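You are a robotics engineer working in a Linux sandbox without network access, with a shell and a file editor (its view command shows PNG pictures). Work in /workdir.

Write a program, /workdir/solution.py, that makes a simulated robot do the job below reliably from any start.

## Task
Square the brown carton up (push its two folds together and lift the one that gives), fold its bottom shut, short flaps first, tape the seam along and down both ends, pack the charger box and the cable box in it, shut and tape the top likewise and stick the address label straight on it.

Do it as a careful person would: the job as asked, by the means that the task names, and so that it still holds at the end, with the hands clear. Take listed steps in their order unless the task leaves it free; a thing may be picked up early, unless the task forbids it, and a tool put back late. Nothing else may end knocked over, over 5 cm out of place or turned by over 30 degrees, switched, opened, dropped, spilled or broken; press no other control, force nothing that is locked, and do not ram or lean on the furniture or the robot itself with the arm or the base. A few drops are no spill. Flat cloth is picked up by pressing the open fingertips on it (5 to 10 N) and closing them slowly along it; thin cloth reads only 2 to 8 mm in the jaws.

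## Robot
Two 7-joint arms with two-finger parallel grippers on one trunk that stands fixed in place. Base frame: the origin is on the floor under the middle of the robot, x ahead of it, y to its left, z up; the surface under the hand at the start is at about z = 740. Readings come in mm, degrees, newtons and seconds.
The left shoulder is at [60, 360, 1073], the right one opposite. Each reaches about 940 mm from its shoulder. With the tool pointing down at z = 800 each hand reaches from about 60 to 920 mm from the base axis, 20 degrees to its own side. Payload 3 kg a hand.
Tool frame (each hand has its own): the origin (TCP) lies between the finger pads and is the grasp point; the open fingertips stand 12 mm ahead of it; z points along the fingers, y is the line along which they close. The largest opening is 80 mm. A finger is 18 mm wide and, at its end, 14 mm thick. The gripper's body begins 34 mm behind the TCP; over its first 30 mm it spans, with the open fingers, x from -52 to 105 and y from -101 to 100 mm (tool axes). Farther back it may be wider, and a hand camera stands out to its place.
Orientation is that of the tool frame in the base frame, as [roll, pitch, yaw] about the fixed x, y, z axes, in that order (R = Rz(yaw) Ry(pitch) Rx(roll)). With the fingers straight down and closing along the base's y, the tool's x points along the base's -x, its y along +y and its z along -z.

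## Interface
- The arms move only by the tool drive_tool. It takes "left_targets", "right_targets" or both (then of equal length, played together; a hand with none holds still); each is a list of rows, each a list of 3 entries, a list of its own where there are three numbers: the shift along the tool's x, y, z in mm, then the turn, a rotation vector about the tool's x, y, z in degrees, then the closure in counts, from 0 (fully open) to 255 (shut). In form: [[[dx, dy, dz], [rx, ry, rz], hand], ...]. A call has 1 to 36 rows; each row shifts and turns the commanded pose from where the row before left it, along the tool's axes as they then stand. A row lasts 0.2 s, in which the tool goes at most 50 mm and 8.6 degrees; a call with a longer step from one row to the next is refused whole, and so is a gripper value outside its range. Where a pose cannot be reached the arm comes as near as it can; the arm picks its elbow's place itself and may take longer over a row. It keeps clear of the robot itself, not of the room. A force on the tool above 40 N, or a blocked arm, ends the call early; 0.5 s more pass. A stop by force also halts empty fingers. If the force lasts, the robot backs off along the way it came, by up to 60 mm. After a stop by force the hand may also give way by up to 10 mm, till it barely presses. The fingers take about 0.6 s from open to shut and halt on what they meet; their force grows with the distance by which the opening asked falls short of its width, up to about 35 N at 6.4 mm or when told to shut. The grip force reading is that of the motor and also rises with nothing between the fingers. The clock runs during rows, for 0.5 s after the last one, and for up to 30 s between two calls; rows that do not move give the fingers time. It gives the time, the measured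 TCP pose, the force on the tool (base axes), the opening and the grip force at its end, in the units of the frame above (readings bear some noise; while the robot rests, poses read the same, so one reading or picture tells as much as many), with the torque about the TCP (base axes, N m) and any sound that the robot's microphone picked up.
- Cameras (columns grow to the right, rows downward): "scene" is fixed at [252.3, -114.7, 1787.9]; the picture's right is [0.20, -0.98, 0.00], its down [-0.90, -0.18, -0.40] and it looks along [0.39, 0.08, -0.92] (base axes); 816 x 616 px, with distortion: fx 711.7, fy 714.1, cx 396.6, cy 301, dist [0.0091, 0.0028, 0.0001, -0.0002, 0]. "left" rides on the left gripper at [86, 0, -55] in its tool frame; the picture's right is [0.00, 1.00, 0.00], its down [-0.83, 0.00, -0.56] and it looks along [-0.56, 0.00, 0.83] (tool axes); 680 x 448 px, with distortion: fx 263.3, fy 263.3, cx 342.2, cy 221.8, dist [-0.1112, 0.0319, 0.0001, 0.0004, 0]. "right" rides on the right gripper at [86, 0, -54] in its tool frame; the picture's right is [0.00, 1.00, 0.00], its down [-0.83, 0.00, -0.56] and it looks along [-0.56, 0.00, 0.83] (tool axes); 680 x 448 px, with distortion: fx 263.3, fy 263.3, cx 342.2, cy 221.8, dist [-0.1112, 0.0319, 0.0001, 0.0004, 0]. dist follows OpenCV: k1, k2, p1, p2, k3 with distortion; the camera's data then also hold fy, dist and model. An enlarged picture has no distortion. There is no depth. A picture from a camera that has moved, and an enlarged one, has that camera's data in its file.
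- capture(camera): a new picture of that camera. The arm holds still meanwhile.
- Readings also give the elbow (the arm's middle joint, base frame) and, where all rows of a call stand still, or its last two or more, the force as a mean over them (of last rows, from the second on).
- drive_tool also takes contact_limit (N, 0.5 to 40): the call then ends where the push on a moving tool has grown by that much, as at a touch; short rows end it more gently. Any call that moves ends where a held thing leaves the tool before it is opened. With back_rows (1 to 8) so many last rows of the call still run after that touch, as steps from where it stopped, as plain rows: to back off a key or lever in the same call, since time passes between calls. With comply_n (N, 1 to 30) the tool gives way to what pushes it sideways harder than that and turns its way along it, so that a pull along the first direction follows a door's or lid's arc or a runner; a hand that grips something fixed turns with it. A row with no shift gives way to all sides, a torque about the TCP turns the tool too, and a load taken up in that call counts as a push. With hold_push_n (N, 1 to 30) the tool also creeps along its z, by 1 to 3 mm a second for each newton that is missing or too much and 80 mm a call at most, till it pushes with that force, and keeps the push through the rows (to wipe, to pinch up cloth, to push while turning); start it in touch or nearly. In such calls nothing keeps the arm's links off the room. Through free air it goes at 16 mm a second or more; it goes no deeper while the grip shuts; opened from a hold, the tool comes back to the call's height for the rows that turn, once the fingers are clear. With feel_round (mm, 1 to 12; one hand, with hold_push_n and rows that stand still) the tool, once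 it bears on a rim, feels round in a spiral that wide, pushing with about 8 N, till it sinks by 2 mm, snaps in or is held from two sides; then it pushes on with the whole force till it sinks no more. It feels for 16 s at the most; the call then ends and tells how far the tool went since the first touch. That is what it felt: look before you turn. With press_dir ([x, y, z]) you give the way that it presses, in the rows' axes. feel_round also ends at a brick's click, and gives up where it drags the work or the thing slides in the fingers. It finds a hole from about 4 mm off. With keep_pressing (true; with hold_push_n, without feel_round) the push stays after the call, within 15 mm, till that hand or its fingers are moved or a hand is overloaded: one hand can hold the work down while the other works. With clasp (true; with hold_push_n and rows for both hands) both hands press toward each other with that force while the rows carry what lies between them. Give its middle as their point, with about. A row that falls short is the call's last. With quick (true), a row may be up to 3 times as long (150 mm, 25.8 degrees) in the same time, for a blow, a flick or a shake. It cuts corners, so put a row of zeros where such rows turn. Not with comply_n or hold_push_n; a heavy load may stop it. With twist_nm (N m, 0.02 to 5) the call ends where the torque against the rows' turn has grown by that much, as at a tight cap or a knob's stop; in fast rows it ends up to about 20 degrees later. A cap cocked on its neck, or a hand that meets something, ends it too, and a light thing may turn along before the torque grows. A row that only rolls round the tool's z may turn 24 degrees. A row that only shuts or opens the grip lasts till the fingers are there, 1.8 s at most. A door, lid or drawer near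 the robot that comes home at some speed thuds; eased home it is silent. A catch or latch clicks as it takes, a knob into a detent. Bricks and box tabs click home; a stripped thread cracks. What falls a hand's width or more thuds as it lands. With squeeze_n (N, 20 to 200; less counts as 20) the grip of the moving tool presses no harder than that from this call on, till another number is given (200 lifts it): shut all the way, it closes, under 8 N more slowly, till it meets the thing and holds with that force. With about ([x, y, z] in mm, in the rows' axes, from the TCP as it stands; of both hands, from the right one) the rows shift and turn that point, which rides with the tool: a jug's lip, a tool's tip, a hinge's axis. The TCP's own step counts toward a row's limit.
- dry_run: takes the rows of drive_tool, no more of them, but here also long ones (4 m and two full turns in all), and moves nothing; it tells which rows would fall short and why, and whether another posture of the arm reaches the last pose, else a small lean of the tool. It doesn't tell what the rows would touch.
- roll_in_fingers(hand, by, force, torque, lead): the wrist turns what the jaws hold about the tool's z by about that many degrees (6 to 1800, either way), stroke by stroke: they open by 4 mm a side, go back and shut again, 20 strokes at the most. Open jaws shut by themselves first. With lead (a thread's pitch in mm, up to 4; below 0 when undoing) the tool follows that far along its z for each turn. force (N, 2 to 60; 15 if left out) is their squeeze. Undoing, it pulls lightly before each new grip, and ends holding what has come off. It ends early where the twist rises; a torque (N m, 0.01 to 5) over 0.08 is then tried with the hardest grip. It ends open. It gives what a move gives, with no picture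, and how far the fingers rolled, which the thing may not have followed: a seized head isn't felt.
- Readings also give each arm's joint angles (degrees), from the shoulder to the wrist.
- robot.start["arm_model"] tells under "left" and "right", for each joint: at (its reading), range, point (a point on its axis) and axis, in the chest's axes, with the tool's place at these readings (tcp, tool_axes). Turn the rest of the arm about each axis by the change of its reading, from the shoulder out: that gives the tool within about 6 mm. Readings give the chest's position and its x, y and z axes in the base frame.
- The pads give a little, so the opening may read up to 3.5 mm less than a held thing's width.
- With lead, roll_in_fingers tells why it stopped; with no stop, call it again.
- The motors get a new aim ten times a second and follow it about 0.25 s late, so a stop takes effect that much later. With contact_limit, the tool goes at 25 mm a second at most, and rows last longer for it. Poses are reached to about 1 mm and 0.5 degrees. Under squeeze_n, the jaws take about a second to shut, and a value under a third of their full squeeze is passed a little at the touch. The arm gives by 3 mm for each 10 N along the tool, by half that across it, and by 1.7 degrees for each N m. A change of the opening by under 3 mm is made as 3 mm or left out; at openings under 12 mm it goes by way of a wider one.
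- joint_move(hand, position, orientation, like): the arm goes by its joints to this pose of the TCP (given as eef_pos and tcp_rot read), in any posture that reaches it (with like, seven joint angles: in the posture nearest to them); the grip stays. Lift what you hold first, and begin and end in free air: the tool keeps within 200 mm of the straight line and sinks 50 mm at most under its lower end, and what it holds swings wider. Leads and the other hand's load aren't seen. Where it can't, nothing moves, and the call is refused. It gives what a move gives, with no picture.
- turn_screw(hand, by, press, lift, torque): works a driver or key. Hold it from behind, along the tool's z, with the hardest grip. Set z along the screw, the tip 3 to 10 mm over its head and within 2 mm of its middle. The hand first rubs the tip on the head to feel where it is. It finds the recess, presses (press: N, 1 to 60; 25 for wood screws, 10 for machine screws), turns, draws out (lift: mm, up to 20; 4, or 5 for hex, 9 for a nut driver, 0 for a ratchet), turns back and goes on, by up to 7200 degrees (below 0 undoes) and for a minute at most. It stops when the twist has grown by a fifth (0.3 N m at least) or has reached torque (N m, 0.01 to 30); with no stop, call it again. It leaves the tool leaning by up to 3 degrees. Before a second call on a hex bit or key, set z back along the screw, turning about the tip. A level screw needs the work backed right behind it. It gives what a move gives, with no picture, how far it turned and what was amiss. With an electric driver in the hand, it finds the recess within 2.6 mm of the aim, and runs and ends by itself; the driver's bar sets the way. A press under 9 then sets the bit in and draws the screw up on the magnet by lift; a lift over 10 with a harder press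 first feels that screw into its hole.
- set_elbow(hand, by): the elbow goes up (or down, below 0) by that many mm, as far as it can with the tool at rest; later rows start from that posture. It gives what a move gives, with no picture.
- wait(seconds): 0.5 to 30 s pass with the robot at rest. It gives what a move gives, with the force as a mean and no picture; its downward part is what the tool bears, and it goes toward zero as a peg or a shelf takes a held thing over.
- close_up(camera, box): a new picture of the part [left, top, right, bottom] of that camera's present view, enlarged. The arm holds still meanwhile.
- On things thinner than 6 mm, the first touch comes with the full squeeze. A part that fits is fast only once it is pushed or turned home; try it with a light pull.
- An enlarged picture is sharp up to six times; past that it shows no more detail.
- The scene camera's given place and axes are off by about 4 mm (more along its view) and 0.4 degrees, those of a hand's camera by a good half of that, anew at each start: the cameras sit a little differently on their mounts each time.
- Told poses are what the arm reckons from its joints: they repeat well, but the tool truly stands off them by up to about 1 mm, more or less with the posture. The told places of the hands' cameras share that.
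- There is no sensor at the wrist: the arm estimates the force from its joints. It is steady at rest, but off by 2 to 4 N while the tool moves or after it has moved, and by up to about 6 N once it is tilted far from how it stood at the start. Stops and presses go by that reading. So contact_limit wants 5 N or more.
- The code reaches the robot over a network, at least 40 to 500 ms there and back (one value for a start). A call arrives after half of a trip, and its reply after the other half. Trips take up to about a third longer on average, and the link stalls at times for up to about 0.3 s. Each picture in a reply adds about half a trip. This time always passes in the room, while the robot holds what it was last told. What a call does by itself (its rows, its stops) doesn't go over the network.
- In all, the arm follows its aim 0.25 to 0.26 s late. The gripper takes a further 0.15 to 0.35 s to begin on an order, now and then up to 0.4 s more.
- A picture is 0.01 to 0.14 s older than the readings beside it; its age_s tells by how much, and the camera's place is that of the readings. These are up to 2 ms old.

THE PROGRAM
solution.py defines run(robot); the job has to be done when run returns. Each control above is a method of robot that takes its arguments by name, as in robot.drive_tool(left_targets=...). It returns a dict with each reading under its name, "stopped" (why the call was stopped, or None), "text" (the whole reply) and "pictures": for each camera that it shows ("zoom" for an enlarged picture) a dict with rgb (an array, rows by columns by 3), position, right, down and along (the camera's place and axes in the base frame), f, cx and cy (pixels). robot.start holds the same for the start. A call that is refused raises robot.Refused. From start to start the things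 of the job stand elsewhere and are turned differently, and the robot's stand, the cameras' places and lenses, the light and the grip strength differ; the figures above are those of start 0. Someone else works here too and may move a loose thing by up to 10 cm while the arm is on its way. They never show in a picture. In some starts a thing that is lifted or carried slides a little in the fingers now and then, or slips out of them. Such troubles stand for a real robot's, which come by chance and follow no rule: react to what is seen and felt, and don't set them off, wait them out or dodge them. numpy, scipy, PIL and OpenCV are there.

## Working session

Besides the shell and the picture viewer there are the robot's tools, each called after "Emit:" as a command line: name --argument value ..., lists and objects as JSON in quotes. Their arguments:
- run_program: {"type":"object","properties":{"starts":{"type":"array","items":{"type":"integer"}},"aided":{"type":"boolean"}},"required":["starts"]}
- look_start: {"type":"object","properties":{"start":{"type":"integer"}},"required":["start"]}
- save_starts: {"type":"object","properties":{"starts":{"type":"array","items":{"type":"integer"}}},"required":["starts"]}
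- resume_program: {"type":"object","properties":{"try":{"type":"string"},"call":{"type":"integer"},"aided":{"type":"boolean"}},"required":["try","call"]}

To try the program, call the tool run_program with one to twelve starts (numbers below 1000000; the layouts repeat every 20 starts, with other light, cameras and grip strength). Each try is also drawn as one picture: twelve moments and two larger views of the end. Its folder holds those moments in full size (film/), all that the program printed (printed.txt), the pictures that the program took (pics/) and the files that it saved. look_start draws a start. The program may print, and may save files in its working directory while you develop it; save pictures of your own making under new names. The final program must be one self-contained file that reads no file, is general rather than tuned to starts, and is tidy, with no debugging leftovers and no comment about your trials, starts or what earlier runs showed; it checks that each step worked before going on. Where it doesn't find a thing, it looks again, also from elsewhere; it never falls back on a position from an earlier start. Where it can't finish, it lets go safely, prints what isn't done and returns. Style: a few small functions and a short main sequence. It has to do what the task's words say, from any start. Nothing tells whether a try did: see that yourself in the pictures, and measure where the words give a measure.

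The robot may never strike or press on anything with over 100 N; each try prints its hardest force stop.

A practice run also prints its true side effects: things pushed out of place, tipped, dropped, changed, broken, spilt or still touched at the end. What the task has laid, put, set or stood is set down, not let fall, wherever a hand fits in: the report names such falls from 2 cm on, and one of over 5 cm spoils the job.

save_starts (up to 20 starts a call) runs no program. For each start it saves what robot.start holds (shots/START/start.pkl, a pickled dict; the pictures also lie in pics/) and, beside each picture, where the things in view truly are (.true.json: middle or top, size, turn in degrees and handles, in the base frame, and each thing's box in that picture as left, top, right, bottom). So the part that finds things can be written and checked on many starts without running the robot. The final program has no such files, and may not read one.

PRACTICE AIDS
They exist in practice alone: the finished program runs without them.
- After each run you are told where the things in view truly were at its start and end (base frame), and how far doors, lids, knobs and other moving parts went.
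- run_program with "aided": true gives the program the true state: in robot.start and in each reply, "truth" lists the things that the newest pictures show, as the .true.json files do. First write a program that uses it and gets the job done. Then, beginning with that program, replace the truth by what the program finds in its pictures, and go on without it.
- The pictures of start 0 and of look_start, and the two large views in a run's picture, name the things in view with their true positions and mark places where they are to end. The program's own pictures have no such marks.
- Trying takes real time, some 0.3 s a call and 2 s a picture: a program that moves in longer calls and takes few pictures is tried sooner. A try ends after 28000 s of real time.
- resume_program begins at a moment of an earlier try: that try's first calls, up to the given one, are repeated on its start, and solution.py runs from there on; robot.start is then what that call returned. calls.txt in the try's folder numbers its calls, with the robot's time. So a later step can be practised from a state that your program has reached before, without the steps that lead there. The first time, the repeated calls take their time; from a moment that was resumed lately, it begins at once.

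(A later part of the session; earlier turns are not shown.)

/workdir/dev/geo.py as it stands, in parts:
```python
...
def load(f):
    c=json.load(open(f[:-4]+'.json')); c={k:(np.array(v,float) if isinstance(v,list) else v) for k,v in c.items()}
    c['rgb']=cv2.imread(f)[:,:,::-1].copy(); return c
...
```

```bash
cd /workdir/dev; sed -n 1,360p p/3_steps.py
```

```text
# ---------------------------------------------------------------- the two small boxes

def pick_box(arms, hand, name, box, offset, pitch, depth):
    """Takes a box `depth` under its top and `offset` along it, and lifts it. The camera is on its u side."""
    _, width, height = box_size(name, box)
    grasp = tool_pose(box.at(offset, 0, height - depth), box.u * sin(pitch) - Z * cos(pitch), box.u)
    arms.fly(gap=min(80, width + 24), **{hand: shifted(grasp, 100 * Z)})
    if arms.lower(hand, grasp, 50) > 2:
        raise Hitch(f'the fingers do not get round the {name} box')
    confirm(arms, [hand], name, box)
    arms.jaws(hand, 0)
    arms.put_back[hand] = lambda: set_box_down(arms, hand, grasp)
    if abs(arms.opening(hand) - width) > 6:
        raise Hitch(f'the {name} box is not in the jaws')
    arms.move(step=25, **{hand: shifted(grasp, 90 * Z)})
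    return grasp


def set_box_down(arms, hand, pose, above=90.0):
    arms.fly(**{hand: shifted(pose, above * Z)})
    if arms.lower(hand, pose, 30) > 25:
        raise Hitch('something is in the way of the box')
    arms.jaws(hand, arms.opening(hand) + 17)
    arms.move(step=30, **{hand: shifted(pose, above * Z)})


def lay_box_flat(arms, hand, name, box, spot):
    """Takes a box that stands on end, stands it aslant and lets it pivot in the jaws till it lies at the spot."""
    thickness, _, length = box_size(name, box)
    pick_box(arms, hand, name, box.facing(180), 0, -30, 16)
    edge = spot.at(length / 2)
    first, *path = [tool_pose(edge + spin(spot.v, -angle) @ (thickness / 2 * spot.u + (length - 16) * Z), -Z, spot.u)
                    for angle in range(30, 91, 4)]
    arms.fly(**{hand: shifted(first, 80 * Z)})
    arms.lower(hand, first)
    arms.move(rest=1, **{hand: path})
    arms.jaws(hand, 80)
    arms.move(step=30, **{hand: shifted(path[-1], 110 * Z)})


def grasp_room(box, offset, label):
    """How far the hand's body and camera would stay from the label feeder at this grasp."""
    points = [box.at(offset + side, across) for side in (-19, 19) for across in (-101, -60, 60, 101)]
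    points += [box.at(offset + 107), box.at(offset - 52)]
    local = np.array([[(p - label.at(14)) @ label.u, (p - label.at(14)) @ label.v] for p in points])
    return (np.abs(local) - [72, 60]).max(axis=1).min()


def park_box(arms, seen):
    """Moves a box that is still in the way to the left, to the spot that the other one leaves free."""
    for name in BOXES:
        seen[name] = look(arms, 'left', name, Place(520, 180, 0), farther=260) or seen[name]
    choices = [(name, other, spot) for name, other in itertools.permutations(BOXES) for spot in PARKING
               if not any(seen[name].facing(180).is_at(place, 15, 15) for place in PARKING)]
    if not choices:
        return
    name, _, spot = max(choices, key=lambda choice: seen[choice[1]].distance(choice[2]))
    hand = 'left' if reach('left', seen[name].at()) < 780 else 'right'
    if hand == 'right':
        arms.fly(left=(HOME['left'] + 260 * Y, DOWN))
    box = seen[name] = locate(arms, hand, name, seen[name])
    grasps = [(box.turned(flip), offset) for flip in (0, 180) for offset in (0, -15, 15, -30, 30)]
    box, offset = max(grasps, key=lambda grasp: min(grasp_room(*grasp, seen['label']), 25)
                      - abs(grasp[1]) / 10 - 12 * grasp[0].u[0])
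    if box.shape == ON_END:
        lay_box_flat(arms, hand, name, box, spot)
    else:
        grasp = pick_box(arms, hand, name, box, offset, 0, 6)
        set_box_down(arms, hand, tool_pose(spot.at(offset, 0, grasp[0][2] - TABLE), -Z, spot.u))
    arms.home('right')
    seen[name] = locate(arms, 'left', name, spot)
    if not seen[name].facing(180).is_at(spot, 15, 15):
        raise Hitch(f'the {name} box is not where it was set down')
    arms.home('left')


def pack_box(arms, seen, name, on=None):
    """Lays a box crosswise in the carton, on its floor or on the other box.

    The hand's body stays above the rim, so a box that has to go deeper is held by one
    end, slanting, and is let go when its other end is down.
    """
    floor = TOP_UP - SHORT_HINGE + CARD / 2 + (box_size(on, seen[on])[2] if on else 0)
    carton = seen['carton'] = locate(arms, 'left', 'open', seen['carton'], TOP_UP)
    if snap(arms, 'left').has_inside(name, seen[name], carton, floor):
        return
    box = look(arms, 'left', name, seen[name])
    if not box or box.y - carton.y < 250:
        carton = slide_carton(arms, seen, TOP_UP, RIGHT_SIDING)
    box = seen[name] = locate(arms, 'left', name, box or seen[name]).facing(180)
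    if box.shape == ON_END:
        spot = max(PARKING, key=seen['cable'].distance) if name == 'charger' else min(PARKING, key=box.distance)
        lay_box_flat(arms, 'left', name, box, spot)
        box = seen[name] = locate(arms, 'left', name, spot).facing(180)
    length, _, height = box_size(name, box)
    level = max(floor + height + 2, TOP_UP + SHORT_HINGE - 33)
    lever = length / 2 + 22 if on else length - 10
    slant = next(a for a in range(60) if lever * sin(a) + (height + 2) * cos(a) >= level - floor - 0.01)
    grasp = pick_box(arms, 'left', name, box, length / 2 - lever, slant + 6, -1)
    arms.move(left=shifted(grasp, 240 * Z))
    set_box_down(arms, 'left', tool_pose(carton.at(0, -10, level), carton.v * sin(6) - Z * cos(6), carton.v), 200)
    if not snap(arms, 'left').has_inside(name, box, carton, floor):
        raise Hitch(f'the {name} box is not in the carton')


# ---------------------------------------------------------------- squaring and turning the carton

def bear_down(arms, hand, force, free=0.0):
    """Lowers a hand in small steps till it presses with about that force, and tells by how much."""
    depth = 0.0
    while arms.lift(hand) - free < force - 3:
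        step = min(4, 0.28 * (force + free - arms.lift(hand)))
        depth += step
        if depth > 28:
            raise Hitch('there is nothing to press on')
        arms.move(rest=2, **{hand: shifted(arms.aim[hand], -step * Z)})
    return depth


def close_in(arms, pairs, kind, carton, middle=0.0):
    """Brings both hands up to the carton by feel, and looks whether it is still there."""
    arms.both(pairs, step=10, contact_limit=12)
    confirm(arms, HANDS, kind, carton, middle)


def slide_path(place, goal, point, camera):
    """The poses of a hand that holds a thing from above, shifts it to the goal and turns it there.

    The hand's camera points `camera` degrees off the thing's long way, or the opposite way.
    """
    turn = np.clip(wrap(goal.yaw - place.yaw), -90, 90)
    halfway = place.yaw + turn / 2
    camera = 255 + wrap(halfway + camera - 255, 180) - halfway
    places = [place] + [Place(goal.x, goal.y, place.yaw + part) for part in np.linspace(0, turn, 2 + int(abs(turn) / 8))]
    return [tool_pose(spot.at(*point), -Z, heading(spot.yaw + camera)) for spot in places]


def drag(arms, carton, goal, top=7.0, camera=90):
    """Slides the carton over the table under the right hand's open fingertips."""
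    start, *path = slide_path(carton, goal, (0, 0, top + 12), camera)
    arms.fly(right=shifted(start, 110 * Z), gap=80)
    arms.move(right=shifted(start, 45 * Z), step=30, rest=1)
    free = arms.lift('right')
    arms.move(right=[shifted(start, height * Z) for height in (25, 12, 5, 0)], rest=1)
    depth = bear_down(arms, 'right', 14, free)
    arms.move(right=[shifted(pose, -depth * Z) for pose in path], step=15, turn=4, rest=1)
    arms.move(right=shifted(path[-1], 110 * Z))


def bring(arms, seen, name, kind, goal, slide):
    """Slides the flat carton or the tape gun till it lies at the goal."""
    for _ in range(7):
        place = seen[name] = locate(arms, 'right', kind, seen[name])
        if place.is_at(goal, 15, 6) and place.shape != ON_EDGE:
            return place
        slide(arms, place, goal)
        seen[name] = goal
    raise Hitch(f'the {name} does not follow the fingers')


def check_cameras(arms, seen):
    flat = bring(arms, seen, 'carton', 'flat', FLAT_STATION, drag)
    arms.home('right')
    calibrate(arms, 'left', flat)
    arms.home('left')
    calibrate(arms, 'right', flat)


def square_up(arms, seen):
    """Pushes the two folds together and lifts the right one, far past square, so that it stays."""
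    tube = seen['carton'].shape and locate(arms, 'right', 'tube', seen['carton'])
    if not tube or tube.shape[0] < 10:
        seen['carton'] = seen['carton'].shaped()
        flat = bring(arms, seen, 'carton', 'flat', FLAT_STATION, drag)
        tube = Place(*flat.at(-70)[:2], flat.yaw, 2)
    seen['carton'] = tube
    u, edge, first = tube.u, (-9, 0, 12), tube.shape[0]

    def opened(angle, off=0.0, up=0.0):
        """The right hand follows its fold; the left leans back from the rising wall and then gives way."""
        tilt = np.interp(angle, [25, 45], [2, 30])
        push = np.interp(angle, [8, 25, 45, 78, 100, 112], [11, 3, 4, 2, -38, -170]) - off
        rise = np.interp(angle, [20, 35, 82, 95, 112], [1.6, 3, 3, 40, 100]) + 18 * sin(tilt)
        left = tool_pose(tube.at(push - HALF_LENGTH, 0, rise + up), u * sin(tilt) - Z * cos(tilt), -u, edge)
        push = np.interp(angle, [8, 25, 45, 65, 80, 100, 125], [11, 6, 4, 3.5, 5, 5, 2]) - off
        return left, shifted(on_fold(angle, push), up * Z)

    def on_fold(angle, push):
        hinge = tube.at(HALF_LENGTH, 0, CARD + np.interp(angle, [2, 12], [0.8, 0]))
        return tool_pose(hinge + (2 * HALF_WIDTH - push) * (u * cos(angle) + Z * sin(angle)), -Z, u, edge)

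    left, right = opened(first, 23, 120)
    arms.fly(left=left, right=right, gap=50)
    close_in(arms, [opened(first, 23)], 'tube', tube)
    arms.both([opened(first)], step=3, rest=1)
    angles = np.interp(np.arange(1, 41), [0, 8, 16, 24, 32, 40], [2, 16, 45, 80, 110, 133])
    for part in np.split(angles, [24]):
        arms.both([opened(max(angle, first)) for angle in part])
    arms.robot.wait(seconds=8)
    arms.move(right=[on_fold(angle, np.interp(angle, [90, 120], [-4, 0])) for angle in np.linspace(130, 78, 14)])
    arms.both([(shifted(arms.aim['left'], 160 * Z), shifted(arms.aim['right'], 70 * u + 110 * Z))])
    arms.home('left')
    tube = seen['carton'] = locate(arms, 'right', 'tube', tube)
    if abs(tube.shape[0] - 90) > 15:
        raise Hitch('the carton does not stay square')


def tip_over(arms, seen, after, start, end, axis, half, outline, rolls, leans, skew=0.0):
    """Clasps the carton between the fingertips of both hands and turns it about `axis`, to stand at `after`.

    The clasp goes from `start` to above `end`. `outline` holds the carton's corners as seen
    from the clasp; `rolls` and `leans` are the hands' first and last roll and lean.
    """
    def clasp(point, part, gap):
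        turn = spin(axis, part * (rolls[1] - rolls[0]))
        lean = np.interp(part, [0, 1], leans)
        turn = turn @ spin(np.cross(axis, Z), skew)
        camera = turn @ spin(axis, rolls[0]) @ Z
        return [tool_pose(point + side * axis * (half + gap + 9 * abs(sin(lean))),
                          -side * turn @ axis * cos(lean) - camera * sin(lean), camera, (0, 0, 12))
                for side in (1, -1)]

    def carried(part, lift):
        point = start + (end - start) * part
        point[2] = TABLE + lift - min((spin(axis, part * (rolls[1] - rolls[0])) @ c)[2] for c in outline)
        return point

    left, right = clasp(start + 130 * Z, 0, 60)
    arms.fly(left=left, right=right, gap=50)
    close_in(arms, [clasp(start, 0, 40), clasp(start, 0, 12)], 'tube' if seen['carton'].shape else 'shut',
             seen['carton'], BOTTOM_UP)
    arms.both([clasp(start, 0, -6)], step=4, rest=1)
    turning = [clasp(carried(part, 8), part, -6) for part in np.linspace(0, 1, 1 + (rolls[1] - rolls[0]) // 5)]
    arms.both(turning[:-7])
    seen['carton'] = after  # from here on it would land that way up
    arms.both(turning[-7:])
    arms.both([clasp(carried(1, -1), 1, -6)], step=4, rest=1)
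    arms.both([clasp(carried(1, -1), 1, 12)], step=6)
    arms.both([clasp(carried(1, 50), 1, 30), clasp(carried(1, 170), 1, 80)])
    arms.home()


def stand_bottom_up(arms, seen):
    if len(seen['carton'].shape) == 1:
        tube = seen['carton'] = locate(arms, 'right', 'tube', seen['carton'])
        skew = 90 - tube.shape[0]
        grip = tube.at(97 * sin(skew) / cos(skew), -15, 100)
        outline = [tube.v * (along + 15) + Z * (up - 100) for along in (-122, 122) for up in (0, 143)]
        middle = FLAP_STATION.at() + CLEAR_OF_FEEDER
        middle += tube.u * ((grip - middle) @ tube.u)
        tip_over(arms, seen, Place(*middle[:2], tube.yaw + 180, 0, 0), grip, middle + 28 * tube.v,
                 -tube.u, HALF_LENGTH + CARD, outline, (-30, 60), (15, 5), skew)
    seen['carton'] = locate(arms, 'left', 'open', seen['carton'], BOTTOM_UP)


def turn_over(arms, seen):
    if not seen['carton'].shape:
        carton = slide_carton(arms, seen, BOTTOM_UP, TAPE_STATION)
        outline = [carton.u * along + Z * (up - 105) for along in (-103, 103) for up in (0, BOTTOM_UP + TOP_UP)]
        middle = carton.at() + CLEAR_OF_FEEDER
        tip_over(arms, seen, Place(*middle[:2], carton.yaw, 0, 0), carton.at(up=105), middle,
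                 carton.v, HALF_WIDTH + CARD, outline, (-180, 0), (-15, 15))
    seen['carton'] = locate(arms, 'left', 'open', seen['carton'], TOP_UP)


# ---------------------------------------------------------------- flaps

def on_flap(hinge, out, angle, radius, off=0.0):
    """A point `off` outside a flap's inner face; the flap's angle is 0 upright and 90 shut."""
    return hinge + radius * (Z * cos(angle) - out * sin(angle)) + off * (out * cos(angle) + Z * sin(angle))


def fingertip(point, out, tilt, edge):
    """The pose of a hand that leans outward by `tilt`, with an edge of its fingertips on `point`."""
    return tool_pose(point, -out * sin(tilt) - Z * cos(tilt), out * cos(tilt) - Z * sin(tilt), (edge, 0, 12))


def hinges(carton, middle, long):
    """For the left hand and the right: the middle of its flap's hinge, and the way out from there."""
    out, half, up = (carton.v, HALF_WIDTH, LONG_HINGE) if long else (carton.u, HALF_LENGTH, SHORT_HINGE)
    return [(carton.at(up=middle + up) + side * half * out, side * out) for side in (1, -1)]


def spread_flaps(arms, seen, middle, long):
    """Bends two opposite flaps outward, so that they stay out of the way."""
    carton = seen['carton'] = locate(arms, 'left', 'open', seen['carton'], middle)
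    far = -95 if long else -60

    def pair(angle, radius, tilt, off):
        return [fingertip(on_flap(hinge, out, angle, radius, off), out, tilt, 9)
                for hinge, out in hinges(carton, middle, long)]

    left, right = pair(0, 150, 35, 40)
    arms.fly(left=left, right=right, gap=0)
    close_in(arms, [pair(0, 100, 35, -15), pair(0, 50, 35, -22)], 'open', carton, middle)
    arms.both([pair(angle, 50, np.interp(angle, [-90, -20], [5, 35]), np.interp(angle, [-30, 0], [0, -15]))
               for angle in np.linspace(0, far, 9)[1:]] + [pair(far + 35, 60, 5, -5), pair(-30, 170, 5, 0)])
    arms.home()
    expected = carton.shaped(far / 2, 0) if long else carton.shaped(carton.shape[0], far / 2)
    carton = seen['carton'] = locate(arms, 'left', 'open', expected, middle)
    if carton.shape[0 if long else 1] > far / 4:
        raise Hitch('the flaps do not stay open')


def fold_short_flaps(arms, seen, middle):
    """Folds the short flaps in, far past shut, so that they stay shut."""
    carton = seen['carton'] = locate(arms, 'left', 'open', seen['carton'], middle)
    if carton.distance(FLAP_STATION) > 70:
        carton = slide_carton(arms, seen, middle, FLAP_STATION)
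    first = -80

    def pair(angle, lift=0.0):
        def point(hinge, out):
            if angle < 0:
                return on_flap(hinge, out, angle, FLAP, CARD) - 20 * Z
            return on_flap(hinge, out, angle, np.interp(angle, [80, 100], [50, 32]), CARD)
        return [fingertip(point(hinge, out) + lift * Z, out, np.interp(angle, [90, 140], [10, 0]),
                          np.interp(angle, [75, 85], [-9, 9])) for hinge, out in hinges(carton, middle, False)]

    left, right = pair(first, 90)
    arms.fly(left=left, right=right, gap=0)
    close_in(arms, [pair(first)], 'open', carton, middle)
    arms.both([pair(angle) for angle in np.r_[np.arange(first + 9, 165, 9.3), 168]], rest=13)
    arms.both([pair(150), pair(120), pair(90, 5), pair(30, 90)])
    arms.home()
    seen['carton'] = locate(arms, 'left', 'open', carton.shaped(carton.shape[0], 90), middle)
    if seen['carton'].shape[1] < 30:
        raise Hitch('the short flaps do not stay shut')


def swing(arms, seen, middle, goal):
    """Pinches a spread long flap with the right hand and slides the carton round to `goal`."""
    carton = seen['carton'] = locate(arms, 'left', 'open', seen['carton'], middle)
    arms.home('left')
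    hinge, out = hinges(carton, middle, True)[1]
    point = on_flap(hinge, out, carton.shape[0], 54, CARD / 2)
    up = on_flap(0, out, carton.shape[0], 1)
    grasp = tool_pose(point, -up, -carton.u)
    arms.fly(right=tool_pose(point + 120 * Z, -Z, -carton.u), gap=50)
    arms.move(right=[shifted(grasp, 30 * up + 8 * Z), grasp], step=10, contact_limit=12)
    confirm(arms, ['right'], 'open', carton, middle)
    arms.jaws('right', 0)
    if not 1 < arms.opening('right') < 7:
        raise Hitch('the flap is not in the jaws')
    turn = wrap(goal.yaw - carton.yaw)
    arms.move(rest=1, right=[(carton.at(up=1) + (goal.at() - carton.at()) * part
                              + spin(Z, turn * part) @ (point - carton.at()), spin(Z, turn * part) @ grasp[1])
                             for part in np.linspace(0, 1, 14)[1:]])
    arms.jaws('right', 50)
    point, axes = arms.aim['right']
    arms.move(right=(point - 30 * axes[:, 2] + 8 * Z, axes))
    arms.fly(right=tool_pose(point + 120 * Z, -Z, axes[:, 0]))
    arms.home('right')
    seen['carton'] = locate(arms, 'left', 'open', Place(goal.x, goal.y, goal.yaw, *carton.shape), middle)
    if not seen['carton'].is_at(goal, 22, 8):
        raise Hitch('the carton did not follow the hand')
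```

```bash
cd /workdir/dev; sed -n 360,700p p/3_steps.py; cat p/4_main.py; cat p/x8.py
```

```text
def on_top(carton, middle, along, across, up, side=1):
    """The pose of a fingertip on the shut flaps, the hand leaning far out to its side."""
    return fingertip(carton.at(along, across, middle + TOP_UP + up), side * carton.v, 55, 9)


def fold_long_flaps(arms, seen, middle):
    """Shuts the long flaps and leaves the left hand pressing on the seam."""
    carton = seen['carton']
    first = min(carton.shape[0], 20) - 12

    def pair(angle, gap=0.0, lift=0.0):
        poses = []
        for (hinge, out), last in zip(hinges(carton, middle, True), (48, 34)):
            hinge = hinge + HOLD * carton.u
            point = (on_flap(hinge, out, angle, FLAP, CARD) - 20 * Z if angle < 0 else
                     on_flap(hinge, out, angle, np.interp(angle, [0, 40, 90], [51, 49, last]), CARD))
            poses.append(fingertip(point + gap * out + lift * Z, out, np.interp(angle, [0, 80], [0, 55]),
                                   np.interp(angle, [40, 65], [-9, 9])))
        return poses

    left, right = pair(first, 15, 100)
    arms.fly(left=left, right=right, gap=0)
    close_in(arms, [pair(first, 15)], 'open', carton, middle)
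    seen['carton'] = carton.shaped(50, 90)
    arms.both([pair(angle) for angle in np.linspace(first, 92, 16)])
    arms.move(left=[on_top(carton, middle, HOLD, across, up) for across, up in ((22, 2), (-6, 2), (-6, -7))],
              right=on_top(carton, middle, HOLD, -36, -3, -1), step=8, rest=1)
    arms.move(right=[on_top(carton, middle, HOLD, -50, 20, -1), on_top(carton, middle, HOLD, -140, 130, -1)])
    bear_down(arms, 'left', 21)
    arms.home('right')


def hold_beside_seam(arms, seen, middle):
    """Leaves the left hand pressing on a carton that is taped in part: on the tape itself it would slip."""
    carton = seen['carton']
    arms.fly(left=on_top(carton, middle, HOLD, 55, 90), gap=0)
    arms.move(left=[on_top(carton, middle, HOLD, 38, up) for up in (20, 6)], step=10, contact_limit=12)
    arms.move(left=on_top(carton, middle, HOLD, 38, -5), rest=1)
    bear_down(arms, 'left', 21)


# ---------------------------------------------------------------- tape

def gun_grasp(gun, up=0.0):
    return tool_pose(gun.at(*GUN_GRIP) + up * Z, -Z, -gun.u)


def gun_rising(angle):
    """The hand's pose as the gun stands up on its nose: held level, it would sag in the jaws."""
    nose, turn = GUN_STATION.at(*GUN_NOSE), spin(heading(GUN_STATION.yaw + 25), angle)
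    point, axes = gun_grasp(GUN_STATION, 2)
    return nose + turn @ (point - nose), turn @ axes


def grip_gun(arms, gun, grasp, squeeze, width=22):
    arms.fly(right=shifted(grasp, 150 * Z), gap=min(width + 48, 80))
    if arms.lower('right', grasp, 60) > 2:
        raise Hitch('the fingers do not get round the tape gun')
    if gun.shape != ON_EDGE:
        confirm(arms, ['right'], 'gun', gun)
    arms.jaws('right', 0, squeeze_n=squeeze)
    arms.put_back['right'] = lambda: None
    if abs(arms.opening('right') - width) > 4 + width / 20:
        arms.jaws('right', 80)
        raise Hitch('the tape gun is not in the jaws')


def take_gun(arms, seen):
    """Grips the lying gun. Where it lay is kept as its "gun rest" for as long as it is away from there."""
    gun = seen['gun'] = locate(arms, 'right', 'gun', seen['gun'])
    if gun.tipped():
        raise Hitch('the tape gun does not lie the right way up')
    grip_gun(arms, gun, gun_grasp(gun), 30)
    if handle_angle(arms) < -30:
        arms.jaws('right', 70)
        raise Hitch('the end of the handle is not under the camera')
    seen.setdefault('gun rest', gun)
    arms.put_back['right'] = lambda: lower_gun(arms, seen)
    return gun


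def raise_gun(arms, seen):
    """Takes the gun, stands it up and tells how far it has sagged in the jaws, in degrees."""
    gun = take_gun(arms, seen)
    level = handle_angle(arms)
    arms.move(right=[gun_grasp(gun, 2), gun_grasp(GUN_STATION, 2)], step=20, turn=5)
    seen['gun'] = GUN_STATION
    arms.move(right=[gun_rising(angle) for angle in range(5, 71, 5)] + [shifted(gun_rising(70), 35 * Z)], step=25)
    return handle_angle(arms) - level


def lower_gun(arms, seen):
    arms.move(right=shifted(gun_rising(70), 45 * Z), step=35, turn=6)
    arms.move(right=[shifted(gun_rising(70), 25 * Z), shifted(gun_rising(66), 8 * Z)]
              + [gun_rising(angle) for angle in range(60, -1, -5)], step=25)
    return_gun(arms, seen)


def return_gun(arms, seen):
    """Slides the held gun back to where it lay."""
    rest = seen['gun rest']
    arms.move(right=[gun_grasp(rest, 2), gun_grasp(rest)], step=20, turn=5)
    arms.jaws('right', 70)
    arms.move(right=gun_grasp(rest, 150))
    confirm(arms, ['right'], 'gun', rest)
    seen['gun'] = seen.pop('gun rest')
    arms.home('right')


def slide_gun(arms, gun, goal):
    """Slides the gun by its handle, or by its roll where it stands on edge or the handle is too far off."""
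    if gun.shape == ON_EDGE:
        return tip_gun(arms, gun, goal)
    if gun.at(-90)[0] > 690:
        return drag(arms, Place(*gun.at(38)[:2], 0), goal, 56, 0)
    start, *path = slide_path(gun, goal, (-90, GUN_GRIP[1] * (-1 if gun.tipped() else 1), GUN_GRIP[2]), 0)
    grip_gun(arms, gun, start, 30)
    arms.move(right=[shifted(pose, 2 * Z) for pose in path], step=20, turn=5)
    arms.jaws('right', 70)
    arms.move(right=shifted(path[-1], 150 * Z))


def tip_gun(arms, gun, goal):
    """Takes a gun that stands on edge by its roll, slides it to the goal and tips it on to its side."""
    grasp = tool_pose(gun.at(-12, 0, 95), gun.u * sin(20) - Z * cos(20), gun.facing(180).u)  # clear of the raised nose
    grip_gun(arms, gun, grasp, 30, 53)
    point, axes = shifted(grasp, goal.at() - gun.at() + 25 * gun.v)
    edge = goal.at()
    arms.move(right=[shifted(grasp, 2 * Z), (point + 2 * Z, axes)], step=20)
    arms.move(right=[(edge + spin(gun.u, angle) @ (point - edge), spin(gun.u, angle) @ axes)
                     for angle in range(0, 56, 5)])
    arms.jaws('right', 80)
    point, axes = arms.aim['right']
    arms.move(right=[(point - 35 * axes[:, 2], axes), (point - 50 * axes[:, 2] + 120 * Z, axes)], step=15)
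    arms.home('right')


def flip_gun(arms, gun):
    """Lifts the upside-down gun lightly by the end of its handle, so that it swings nose down, and lays it over."""
    length = 278.0
    nose = gun.at(length - 128, -GUN_GRIP[1], 0)

    def swung(angle, pull, lean, way):
        """The hand's pose when the gun stands on its nose at that angle, with the camera toward the nose or away."""
        point = nose + gun.u * (pull - length * cos(angle)) + Z * (length * sin(angle) + GUN_GRIP[2] * cos(angle))
        return tool_pose(point, gun.u * sin(lean) - Z * cos(lean), way * gun.u)

    grip_gun(arms, gun, swung(0, 0, 0, 1), 20)
    arms.move(right=[swung(angle, -angle / 2, 0, 1) for angle in range(5, 76, 5)], step=25)
    arms.move(right=shifted(swung(90, -100, 0, 1), 30 * Z), step=20)
    arms.fly(right=shifted(swung(90, -60, 0, -1), 30 * Z))
    arms.move(right=shifted(swung(90, -60, 50, -1), 30 * Z), turn=5)
    arms.move(right=[swung(angle, np.interp(angle, [0, 60, 85], [-30, 10, -10]), angle * 50 / 85, -1)
                     for angle in range(85, -1, -5)], step=20, rest=1)
    arms.jaws('right', 70)
    arms.move(right=shifted(arms.aim['right'], 150 * Z))


def recover_gun(arms, seen, middle):
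    """Gets a gun that has slipped out of the hand back to where it lay, the right way up."""
    gun = look(arms, 'right', 'gun', Place(620, -280, 0), farther=200)
    if not gun or gun.distance(seen['carton']) < 290:
        slide_carton(arms, seen, middle, LEFT_SIDING)
        arms.home('left')
    seen['gun'] = gun or GUN_STATION
    gun = bring(arms, seen, 'gun', 'gun', GUN_STATION, slide_gun)
    if gun.tipped():
        flip_gun(arms, gun)
    take_gun(arms, seen)
    return_gun(arms, seen)


def slide_carton(arms, seen, middle, goal):
    """Moves the carton to the goal, by an open flap or by its shut or half shut ones."""
    for _ in range(4):
        kind = 'open' if seen['carton'].shape else 'shut'
        carton = seen['carton'] = locate(arms, 'left', kind, seen['carton'], middle)
        if carton.is_at(goal, 27, 10):
            return carton
        if carton.gapes():
            swing(arms, seen, middle, goal)
            continue
        arms.home('left')
        drag(arms, carton, goal, middle + TOP_UP, 0)
        arms.home('right')
        seen['carton'] = goal.shaped(*carton.shape)
    raise Hitch('the carton does not follow the fingers')


def roller_pose(carton, top, along, down, face, tilt, gap=0.0, wind=0.0):
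    """The hand's pose that sets the gun's roller `gap` off the carton.

    `face` is the angle of the surface's normal: 0 on the far wall, 90 on top, 180 on the
    near wall. `tilt` is the angle from the way of travel along the top up to the gun's handle.
    Turning the hand on by `wind` pries the jaws apart, which presses the roller on like a spring.
    """
    normal = carton.u * cos(face) + Z * sin(face)
    roller = carton.at(along, 0, top - down) + normal * (ROLLER_RADIUS + gap)
    point, axes = tool_pose(roller, carton.v, Z * sin(tilt) - carton.u * cos(tilt), ROLLER)
    return point, spin(carton.v, wind) @ axes


def lay_tape(arms, carton, middle, sag):
    """Rolls one strip up the far wall, along the seam and down the near wall, and cuts it."""
    top, end = middle + TOP_UP - 0.5, HALF_LENGTH + CARD
    far, upright, near, wind, low = 114, 92, 33, 11, top - 45
    track = Place(*carton.at(0, ROLLER[0] * sin(sag))[:2], carton.yaw)
    slid = 0.0  # how far the gun has slid out of the jaws

    def roll(*spots, step=10, aside=itertools.repeat(0)):
        poses = [roller_pose(track, top, *spot) for spot in spots]
        arms.move(right=[shifted(pose, slid * pose[1][:, 0] - off * track.v) for pose, off in zip(poses, aside)],
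                  step=step, turn=6, rest=2)

    def hold(*spots):
        arms.move(left=[shifted(arms.aim['left'], 22 * Z)] + [on_top(carton, middle, *spot) for spot in spots],
                  step=15, rest=1)
        bear_down(arms, 'left', 23)

    arms.heard = ''
    roll((30, low, 0, 40), (30, low, 0, far), (end, 48, 0, far, 22), (end, 48, 0, far, 22),
         step=40, aside=(330, 300, 140, 0))
    more = np.interp(arms.reply['right_grip_force'], [21, 29], [7, 1])  # weak jaws are a softer spring
    roll((end, 48, 0, far, -2), (end, 48, 0, far, -2, wind + more), (end, 14, 0, far, -2, wind + more), step=6)
    if 'rip' not in arms.heard:
        raise Hitch('the tape does not stick')
    roll((end, 14, 0, far, 0), (end, 10, 0, far, 8), (end, 0, 45, 108, 17), (end - 15, 0, 90, upright, 21))
    free = arms.lift('right')
    roll((end - 15, 0, 90, upright, 12), step=4)
    gap = 12 - bear_down(arms, 'right', 13, free)
    slid = max(arms.pose('right')[0][2] - roller_pose(track, top, 0, 0, 90, upright, 1)[0][2], 0)
    roll((HOLD + 103, 0, 90, upright, gap - slid))
    hold((HOLD, 50, 15), (-10, 52, 12), (-10, 52, -7))
    roll((8 - end, 0, 90, upright, gap - slid))
    roll(*[(8 - end, 0, 90, tilt, gap - slid + 2) for tilt in np.linspace(upright, near, 11)])
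    hold((40, -4, 12), (40, -4, -7))
    roll((-end, 0, 100, near, 8), (-end, 0, 135, near, 16), (-end, 28, 180, near, 15))
    roll((-end, 28, 180, near, -2), (-end, 28, 180, near, -2, -wind), (-end, 57, 180, near, -2, -wind), step=6)
    roll((-end, 57, 180, 55, -2, -wind), (-end, 57, 180, 55, 0))
    roll((-end, 57, 180, 55, 20), (-end, 15, 180, 82, 26), (30, low, 0, 70), step=40, aside=(0, 125, 300))
    arms.move(left=[on_top(carton, middle, 40, -4, 25), on_top(carton, middle, 40, 160, 150)])


def shut_and_tape(arms, seen, middle):
    """Shuts the long flaps and tapes them while the left hand holds them down, then looks at the tape."""
    if 'gun rest' in seen:
        recover_gun(arms, seen, middle)
    carton = slide_carton(arms, seen, middle, TAPE_STATION)
    gaps = 20 if carton.gapes() else tape_gaps(arms, carton, middle)
    if gaps:
        (fold_long_flaps if gaps > 6 else hold_beside_seam)(arms, seen, middle)
        seen['carton'] = carton.shaped(50, 90)
        sag = raise_gun(arms, seen)
        if abs(sag) > 9:
            raise Hitch('the tape gun has slipped in the jaws')
        bear_down(arms, 'left', 21)
        lay_tape(arms, carton, middle, max(sag, 0))
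        lower_gun(arms, seen)
        carton = locate(arms, 'left', 'shut', carton.shaped(), middle)
        if tape_gaps(arms, carton, middle):
            raise Hitch('the tape does not cover the seam and both ends')
    seen['carton'] = carton.shaped()
    arms.home('left')


# ---------------------------------------------------------------- label

def pick_label(arms, seen):
    """Pinches the end that stands out from the feeder, bending it up about its crease."""
    label = seen['label'] = locate(arms, 'left', 'label', seen['label'])
    fingers = label.u * cos(50) - Z * sin(50)
    crease = label.at(LABEL_TAB - LABEL_LENGTH / 2, 0, FEEDER_HEIGHT + 1)
    grasp = tool_pose(crease - 32 * fingers, fingers, label.v)
    back = shifted(grasp, -25 * label.u)
    arms.fly(left=shifted(back, 130 * Z), gap=80)
    arms.move(left=shifted(back, 30 * Z))
    arms.move(left=[back, grasp], step=10, contact_limit=12)
    confirm(arms, ['left'], 'label', label)
    arms.jaws('left', 0)
    arms.move(left=[shifted(grasp, 25 * Z - 15 * label.u), shifted(grasp, 170 * Z - 50 * label.u)], step=15)


def lay_label(arms, seen, carton):
    """Lays the label along the seam; the right hand pins it while the left comes off its glue."""
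    def lay(along, up, slope):
        fingers = carton.u * cos(slope) - Z * sin(slope)
        edge = carton.at(along - LABEL_LENGTH / 2, ASIDE, 2 * TOP_UP + up)
        return tool_pose(edge - 32 * fingers, fingers, carton.v)

    def pin(*spots):
        return [on_top(carton, TOP_UP, *spot, -1) for spot in spots]

    arms.home('left')
    arms.fly(right=on_top(carton, TOP_UP, 70, -70, 90, -1), gap=0)
    arms.move(right=pin((70, -55, 15), (70, -55, 5)), step=10, contact_limit=12)
    arms.move(right=pin((70, -55, -4)))
    arms.fly(left=view_pose('left', carton.at(0, 150, 2 * TOP_UP), 400))
    confirm(arms, HANDS, 'shut', carton, TOP_UP)
    pick_label(arms, seen)
    arms.fly(left=lay(66, 130, 42), step=30)
    arms.move(left=lay(66, 70, 42), step=20, rest=2)
    arms.move(left=[lay(64, 55, 44), lay(48, 30, 55), lay(38, 0, 62)], step=5, rest=2)
    arms.move(right=pin((70, -55, 9), (48, 0, 9), (48, 0, -5)), step=12, rest=1)
    arms.jaws('left', 14)
    arms.move(left=[lay(14, 3, 62), lay(0, 3, 62)], step=4)
    arms.move(left=lay(0, 60, 62))
    arms.move(right=pin((48, 0, 9), (48, -40, 25), (70, -170, 150)))
    arms.home('right')
    return Place(*carton.at(0, ASIDE)[:2], carton.yaw)


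def label_on(arms, carton):
    label = look(arms, 'left', 'label', carton, 2 * TOP_UP - FEEDER_HEIGHT)
    return label if label and label.distance(carton) < 55 else None


def stick_label(arms, seen):
    """Lays the label on unless it lies there already, presses it down all along and looks at it."""
    def press(along, up):
        return tool_pose(label.at(along, 0, 2 * TOP_UP + up), -Z, -label.u, (0, 0, 12))

    carton = slide_carton(arms, seen, TOP_UP, LABEL_STATION)
    label = label_on(arms, carton) or lay_label(arms, seen, carton)
    arms.fly(left=press(45, 40), gap=36)
    arms.move(left=[press(along, up) for along in (45, 22, 0, -22, -45) for up in (10, 1, -3.5, -3.5, 10)], step=12)
    arms.move(left=press(-45, 150))
    carton = seen['carton'] = locate(arms, 'left', 'shut', carton, TOP_UP)
    label = label_on(arms, carton)
    arms.home('left')
    if not label or abs(wrap(label.yaw - carton.yaw, 180)) > 8:
        raise Hitch('the label does not lie straight on the carton')




# ---------------------------------------------------------------- the job

def attempt(arms, step, *details):
    """Does a step and tells whether it worked; after a hitch the hands draw back and it starts over."""
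    for _ in range(9):
        try:
            step(arms, *details)
            return True
        except (Hitch, arms.robot.Refused) as hitch:
            print(f'{step.__name__}: {hitch}')
            arms.withdraw()
    return False


JOB = [
    ('finding the things', survey),
    ('moving one box out of the way', park_box),
    ('moving the other box out of the way', park_box),
    ('setting up the cameras', check_cameras),
    ('squaring the carton', square_up),
    ('standing it bottom up', stand_bottom_up),
    ('opening the long bottom flaps', spread_flaps, BOTTOM_UP, True),
    ('folding the short bottom flaps', fold_short_flaps, BOTTOM_UP),
    ('turning it for the tape', swing, BOTTOM_UP, TAPE_STATION),
    ('shutting and taping the bottom', shut_and_tape, BOTTOM_UP),
    ('turning the carton over', turn_over),
    ('opening the long top flaps', spread_flaps, TOP_UP, True),
    ('turning it for packing', swing, TOP_UP, FLAP_STATION),
    ('opening the short top flaps', spread_flaps, TOP_UP, False),
    ('packing the charger box', pack_box, 'charger'),
    ('packing the cable box', pack_box, 'cable', 'charger'),
    ('folding the short top flaps', fold_short_flaps, TOP_UP),
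    ('turning it for the tape again', swing, TOP_UP, TAPE_STATION),
    ('shutting and taping the top', shut_and_tape, TOP_UP),
    ('sticking the label on', stick_label)]


def run(robot):
    arms, seen = Arms(robot), {}
    for number, (_, step, *details) in enumerate(JOB):
        if not attempt(arms, step, seen, *details):
            print('Not done: ' + ', '.join(name for name, *_ in JOB[number:]) + '.')
            return
    print('The carton is packed, taped and labelled.')


# ---- gun drops at any row of the carry
PLAN, COUNT = [], [0]
_drive2 = Arms.drive
def drive(self, rows, order):
    st = [s.name for s in traceback.extract_stack()]
    carrying = 'withdraw' not in st and 'take_gun' not in st and 'return_gun' not in st and any(n in st for n in ('raise_gun', 'lay_tape', 'lower_gun'))
    if 'take_gun' in st: COUNT[0] = 0
    if carrying and 'right' in rows and 'bear_down' not in st:
        n = len(rows['right'])
        if PLAN and COUNT[0] + n >= PLAN[0]:
            k = max(PLAN[0] - COUNT[0], 1); at = PLAN.pop(0)
            try:
                _drive2(self, {h: p[:k] for h, p in rows.items()}, order)
                self.gap['right'] = 60
                _drive2(self, {'right': [self.aim['right']] * 5}, {})
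            except Hitch: pass
            self.aim = {h: self.pose(h) for h in HANDS}
            r = self.robot.capture(camera='scene')
            log('DROP', at, [n for n in st if n in ('raise_gun', 'lay_tape', 'lower_gun')], self.pose('right')[0].round())
            raise Hitch('practice drop')
        COUNT[0] += n
        if 'lower_gun' in st: log('rows', COUNT[0])
    return _drive2(self, rows, order)
Arms.drive = drive
def plan(arms, seen):
    rng = np.random.default_rng(int(abs(arms.robot.start['left_eef_pos'][0]) * 10) + int(arms.reply['clock'] * 10))
    PLAN[:] = sorted(rng.integers(15, 226, NDROP).tolist())
NDROP = 2
JOB[9:] = [('plan', plan), JOB[9]]
```

```bash
cd /workdir; ls runs | grep -E '^069'; ls runs/069_start311; ls runs/069_start311/pics | tail -8; cat dev/lg.sh; grep -n "gun" runs/069_start311/log.txt | tail -30; cat dev/t34.py
```

```text
069_start310
069_start311
069_start312
069_start313
069_start314
069_start315
069_start316
069_start317
069_start318
069_start319
069_start320
069_start321
calls.txt
conf_014.pkl
conf_035.pkl
conf_056.pkl
conf_092.pkl
conf_108.pkl
conf_124.pkl
conf_134.pkl
conf_146.pkl
conf_160.pkl
conf_171.pkl
film
film.png
log.txt
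look_002.pkl
look_003.pkl
look_006.pkl
look_008.pkl
look_010.pkl
look_024.pkl
look_027.pkl
look_029.pkl
look_031.pkl
look_048.pkl
look_050.pkl
look_052.pkl
look_066.pkl
look_069.pkl
look_076.pkl
look_079.pkl
look_081.pkl
look_084.pkl
look_086.pkl
look_088.pkl
look_102.pkl
look_104.pkl
look_118.pkl
look_120.pkl
look_128.pkl
look_130.pkl
look_140.pkl
look_142.pkl
look_154.pkl
look_156.pkl
look_167.pkl
look_190.pkl
look_192.pkl
look_201.pkl
look_204.pkl
look_212.pkl
look_214.pkl
look_222.pkl
look_224.pkl
look_233.pkl
look_235.pkl
look_243.pkl
look_245.pkl
look_253.pkl
look_255.pkl
look_263.pkl
look_265.pkl
look_273.pkl
look_275.pkl
pics
printed.txt
solution.py
state_000.pkl
state_004.pkl
state_025.pkl
state_067.pkl
state_086.pkl
state_102.pkl
state_118.pkl
state_128.pkl
state_140.pkl
state_154.pkl
308_right.json
308_right.png
310_right.json
310_right.png
319_right.json
319_right.png
321_right.json
321_right.png
#!/bin/bash
sed -E 's/ T\[[^]]*\]//g; s/ o[0-9.]+ g[0-9]+//g; s/ q\[[^]]*\]//g' "$@"
216:#205 t484 grip_gun:1010 R[776,-123,1003] F[0,-1,-1] T[0.1,-0.1,-0.1] o80.0 g0 q[8,64,29,29,-19,100,30] right hand out of reach, approached as far as the arm can: row 4 (row 4: the arm is stretched; short by 7.0 mm and 2.0 degrees)
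217:HITCH ['shut_and_tape:1201', 'recover_gun:1120', 'bring:752'] the right hand cannot reach
223:@212 t496 r gun 787,-120,-178,90 iou 0.13
225:@214 t501 r gun 782,-121,170,90 iou 0.04
226:#215 t507 grip_gun:1010 R[771,-125,999] F[-1,0,0] T[-0.0,-0.2,0.0] o80.0 g0 q[10,64,24,28,-14,101,29] right hand out of reach, approached as far as the arm can: row 5 (row 5: the arm is stretched; short by 28.0 mm and 7.0 degrees)
227:HITCH ['shut_and_tape:1201', 'recover_gun:1120', 'bring:752'] the right hand cannot reach
233:@222 t517 r gun 787,-120,-178,90 iou 0.13
235:@224 t523 r gun 797,-124,170,90 iou 0.06
236:#225 t528 grip_gun:1010 R[778,-124,1003] F[0,2,0] T[-0.3,-0.1,0.1] o80.0 g0 q[9,65,26,27,-17,100,29] right hand out of reach, approached as far as the arm can: row 4 (row 4: the arm is stretched; short by 9.0 mm and 2.0 degrees)
237:HITCH ['shut_and_tape:1201', 'recover_gun:1120', 'bring:752'] the right hand cannot reach
243:@233 t542 r gun 788,-120,-178,90 iou 0.14
245:@235 t547 r gun 784,-122,170,90 iou 0.04
246:#236 t553 grip_gun:1010 R[772,-124,1000] F[-2,-1,1] T[0.1,-0.2,0.1] o80.0 g0 q[13,64,13,28,-5,101,27] right hand out of reach, approached as far as the arm can: row 5 (row 5: the arm is stretched; short by 26.0 mm and 7.0 degrees)
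247:HITCH ['shut_and_tape:1201', 'recover_gun:1120', 'bring:752'] the right hand cannot reach
253:@243 t564 r gun 790,-120,-178,90 iou 0.14
255:@245 t570 r gun 796,-124,170,90 iou 0.06
256:#246 t575 grip_gun:1010 R[777,-125,1002] F[1,1,0] T[0.0,0.1,0.0] o80.0 g0 q[13,64,13,26,-5,100,26] right hand out of reach, approached as far as the arm can: row 4 (row 4: the arm is stretched; short by 8.0 mm and 2.0 degrees)
257:HITCH ['shut_and_tape:1201', 'recover_gun:1120', 'bring:752'] the right hand cannot reach
263:@253 t588 r gun 788,-120,-179,90 iou 0.13
265:@255 t593 r gun 784,-122,170,90 iou 0.04
266:#256 t598 grip_gun:1010 R[772,-123,1002] F[0,-1,1] T[0.0,-0.1,0.2] o80.0 g0 q[12,63,16,29,-7,100,28] right hand out of reach, approached as far as the arm can: row 5 (row 5: the arm is stretched; short by 26.0 mm and 7.0 degrees)
267:HITCH ['shut_and_tape:1201', 'recover_gun:1120', 'bring:752'] the right hand cannot reach
273:@263 t610 r gun 788,-120,-178,90 iou 0.14
275:@265 t616 r gun 796,-124,170,90 iou 0.06
276:#266 t621 grip_gun:1010 R[777,-124,1005] F[-1,0,1] T[-0.1,-0.1,0.2] o80.0 g0 q[12,64,15,28,-7,100,27] right hand out of reach, approached as far as the arm can: row 4 (row 4: the arm is stretched; short by 8.0 mm and 2.0 degrees)
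277:HITCH ['shut_and_tape:1201', 'recover_gun:1120', 'bring:752'] the right hand cannot reach
283:@273 t634 r gun 787,-120,-178,90 iou 0.13
285:@275 t640 r gun 795,-124,170,90 iou 0.06
286:#276 t646 grip_gun:1010 R[776,-126,1004] F[-1,-1,-1] T[0.1,-0.1,0.0] o80.0 g0 q[11,63,19,29,-10,100,28] right hand out of reach, approached as far as the arm can: row 4 (row 4: the arm is stretched; short by 7.0 mm and 2.0 degrees)
287:HITCH ['shut_and_tape:1201', 'recover_gun:1120', 'bring:752'] the right hand cannot reach
from vtest import *
ims=[]
for f in sys.argv[1:]:
    r,n=f.split(':'); d=pickle.load(open(glob.glob(f'/workdir/runs/{r}*/look_{int(n):03d}.pkl')[0],'rb')); v=View(d['pic'],d['offset']); p=v.gun_on_edge()
    im=cv2.undistort(d['pic']['rgb'],v.lens,d['pic']['dist'])[:FINGER_ROW,:,::-1].copy()
    c=v.pixels(p.at(0,0,60)).astype(int); x,y=np.clip(c[0]-90,0,500),np.clip(c[1]-100,0,82)
    im=cv2.resize(im[y:y+200,x:x+180],None,fx=2,fy=2,interpolation=cv2.INTER_CUBIC)
    for s in (1,-1):
        q=(v.pixels(np.array([p.at(-15+a,s*b,95) for a,b in ((-9,40),(9,40),(9,54),(-9,54))]))-[x,y])*2
        cv2.polylines(im,[q.astype(np.int32)],True,(0,255,0),1)
    ims.append(im); print(f,np.round([p.x,p.y,p.yaw]),v.eye.round())
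ims+=[0*ims[0]]*(-len(ims)%4)
cv2.imwrite('/workdir/pics/m.png',np.vstack([np.hstack(ims[i:i+4]) for i in range(0,len(ims),4)]))
```

```bash
cd /workdir/dev; python - <<'E'
import cv2, numpy as np, pickle, glob
ims=[]
for r,n in (('069_start311',212),('069_start311',214),('069_start312',None),('069_start315',None),('069_start317',None),('069_start320',None)):
    fs=sorted(glob.glob(f'/workdir/runs/{r}/look_*.pkl'))
    f=fs[-1] if n is None else f'/workdir/runs/{r}/look_{n:03d}.pkl'
    d=pickle.load(open(f,'rb')); ims.append(cv2.resize(d['pic']['rgb'][:300,140:540,::-1],None,fx=1.5,fy=1.5,interpolation=cv2.INTER_CUBIC))
cv2.imwrite('/workdir/pics/m.png',np.vstack([np.hstack(ims[i:i+3]) for i in (0,3)]))
E
for s in 312 315 317 320; do echo == $s; grep -E "DROP|HITCH|gun " /workdir/runs/069_start$s/log.txt | grep -v '^#' | tail -n +3 | head -16; done
```

```text
== 312
DROP 89 ['lay_tape'] [ 682.  -59. 1121.]
HITCH ['shut_and_tape:1211', 'lay_tape:1181', 'roll:1166'] practice drop
@180 t412 r gun 818,-85,-177,90 iou 0.17
@182 t418 r gun 951,-296,-115,90 iou 0.01
@184 t422 r gun 832,-90,-152,90 iou 0.23
@186 t428 r gun 951,-292,-117,90 iou 0.01
@188 t433 r gun 831,-91,-153,90 iou 0.22
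@190 t437 r gun 950,-294,-117,90 iou 0.00
@192 t442 r gun 832,-91,-153,90 iou 0.24
HITCH ['shut_and_tape:1201', 'recover_gun:1120', 'bring:749'] nothing of the kind "gun" is to be seen
@199 t455 r gun 819,-85,-177,90 iou 0.17
@201 t460 r gun 950,-296,-115,90 iou 0.01
@203 t466 r gun 829,-92,-153,90 iou 0.23
@205 t472 r gun 951,-293,-116,90 iou 0.00
@207 t477 r gun 832,-92,-153,90 iou 0.23
@209 t482 r gun 951,-293,-117,90 iou 0.01
== 315
HITCH ['shut_and_tape:1211', 'lay_tape:1175', 'roll:1166'] stopped in row 7 (right hand): the held thing left the tool; the commanded pose is now the measured one
@168 t399 r gun 602,-326,-53,0 iou 0.94
@170 t404 r gun 603,-325,-53,0 iou 0.93
?174 confirm slide_gun gun 18986 23301 ratio 0.81
@180 t433 r gun 545,-409,0,0 iou 0.96
@182 t437 r gun 544,-409,1,0 iou 0.95
?186 confirm take_gun gun 40860 40649 ratio 1.01
?192 confirm return_gun gun 9900 4933 ratio 2.01
@212 t502 r gun 672,-564,-11,0 iou 0.95
?216 confirm take_gun gun 41224 23378 ratio 1.76
DROP 142 ['lay_tape'] [ 312.    5. 1078.]
HITCH ['shut_and_tape:1211', 'lay_tape:1189', 'roll:1166'] practice drop
@247 t584 r gun 665,-137,4,0 iou 0.95
HITCH ['shut_and_tape:1201', 'recover_gun:1117', 'slide_carton:1135'] the flap is not in the jaws
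@264 t624 r gun 665,-137,4,0 iou 0.94
HITCH ['shut_and_tape:1201', 'recover_gun:1117', 'slide_carton:1135'] the flap is not in the jaws
== 317
HITCH ['shut_and_tape:1209'] the tape gun has slipped in the jaws
@183 t400 r gun 546,-409,1,0 iou 0.93
@185 t405 r gun 547,-408,1,0 iou 0.93
@187 t409 r gun 548,-408,1,0 iou 0.94
?191 confirm take_gun gun 43771 42350 ratio 1.03
?197 confirm return_gun gun 10054 4949 ratio 2.03
@215 t467 r gun 694,-442,19,0 iou 0.92
?219 confirm take_gun gun 42140 33101 ratio 1.27
DROP 45 ['lay_tape'] [ 582. -344.  940.]
HITCH ['shut_and_tape:1211', 'lay_tape:1175', 'roll:1166'] practice drop
@238 t514 r gun 444,-321,162,90 iou 0.13
@240 t518 r gun 469,-324,173,90 iou 0.09
@251 t544 r gun 684,-360,168,0 iou 0.89
@253 t548 r gun 682,-361,167,0 iou 0.90
@262 t563 r gun 589,-415,170,0 iou 0.89
?266 confirm slide_gun gun 12985 12041 ratio 1.08
== 320
DROP 57 ['lay_tape'] [ 760.  -67. 1021.]
HITCH ['shut_and_tape:1211', 'lay_tape:1178', 'roll:1166'] practice drop
@172 t446 r gun 785,-91,-174,90 iou 0.15
@186 t484 r gun 772,-91,172,90 iou 0.03
HITCH ['shut_and_tape:1201', 'recover_gun:1120', 'bring:752'] the right hand cannot reach
@194 t502 r gun 786,-90,-174,90 iou 0.15
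@196 t508 r gun 771,-91,172,90 iou 0.03
HITCH ['shut_and_tape:1201', 'recover_gun:1120', 'bring:752'] the right hand cannot reach
@204 t526 r gun 784,-90,-174,90 iou 0.14
@206 t533 r gun 772,-91,172,90 iou 0.03
HITCH ['shut_and_tape:1201', 'recover_gun:1120', 'bring:752'] the right hand cannot reach
@214 t552 r gun 786,-91,-174,90 iou 0.15
@216 t558 r gun 772,-91,172,90 iou 0.03
HITCH ['shut_and_tape:1201', 'recover_gun:1120', 'bring:752'] the right hand cannot reach
@224 t576 r gun 783,-91,-174,90 iou 0.15
@226 t582 r gun 772,-91,172,90 iou 0.03
```

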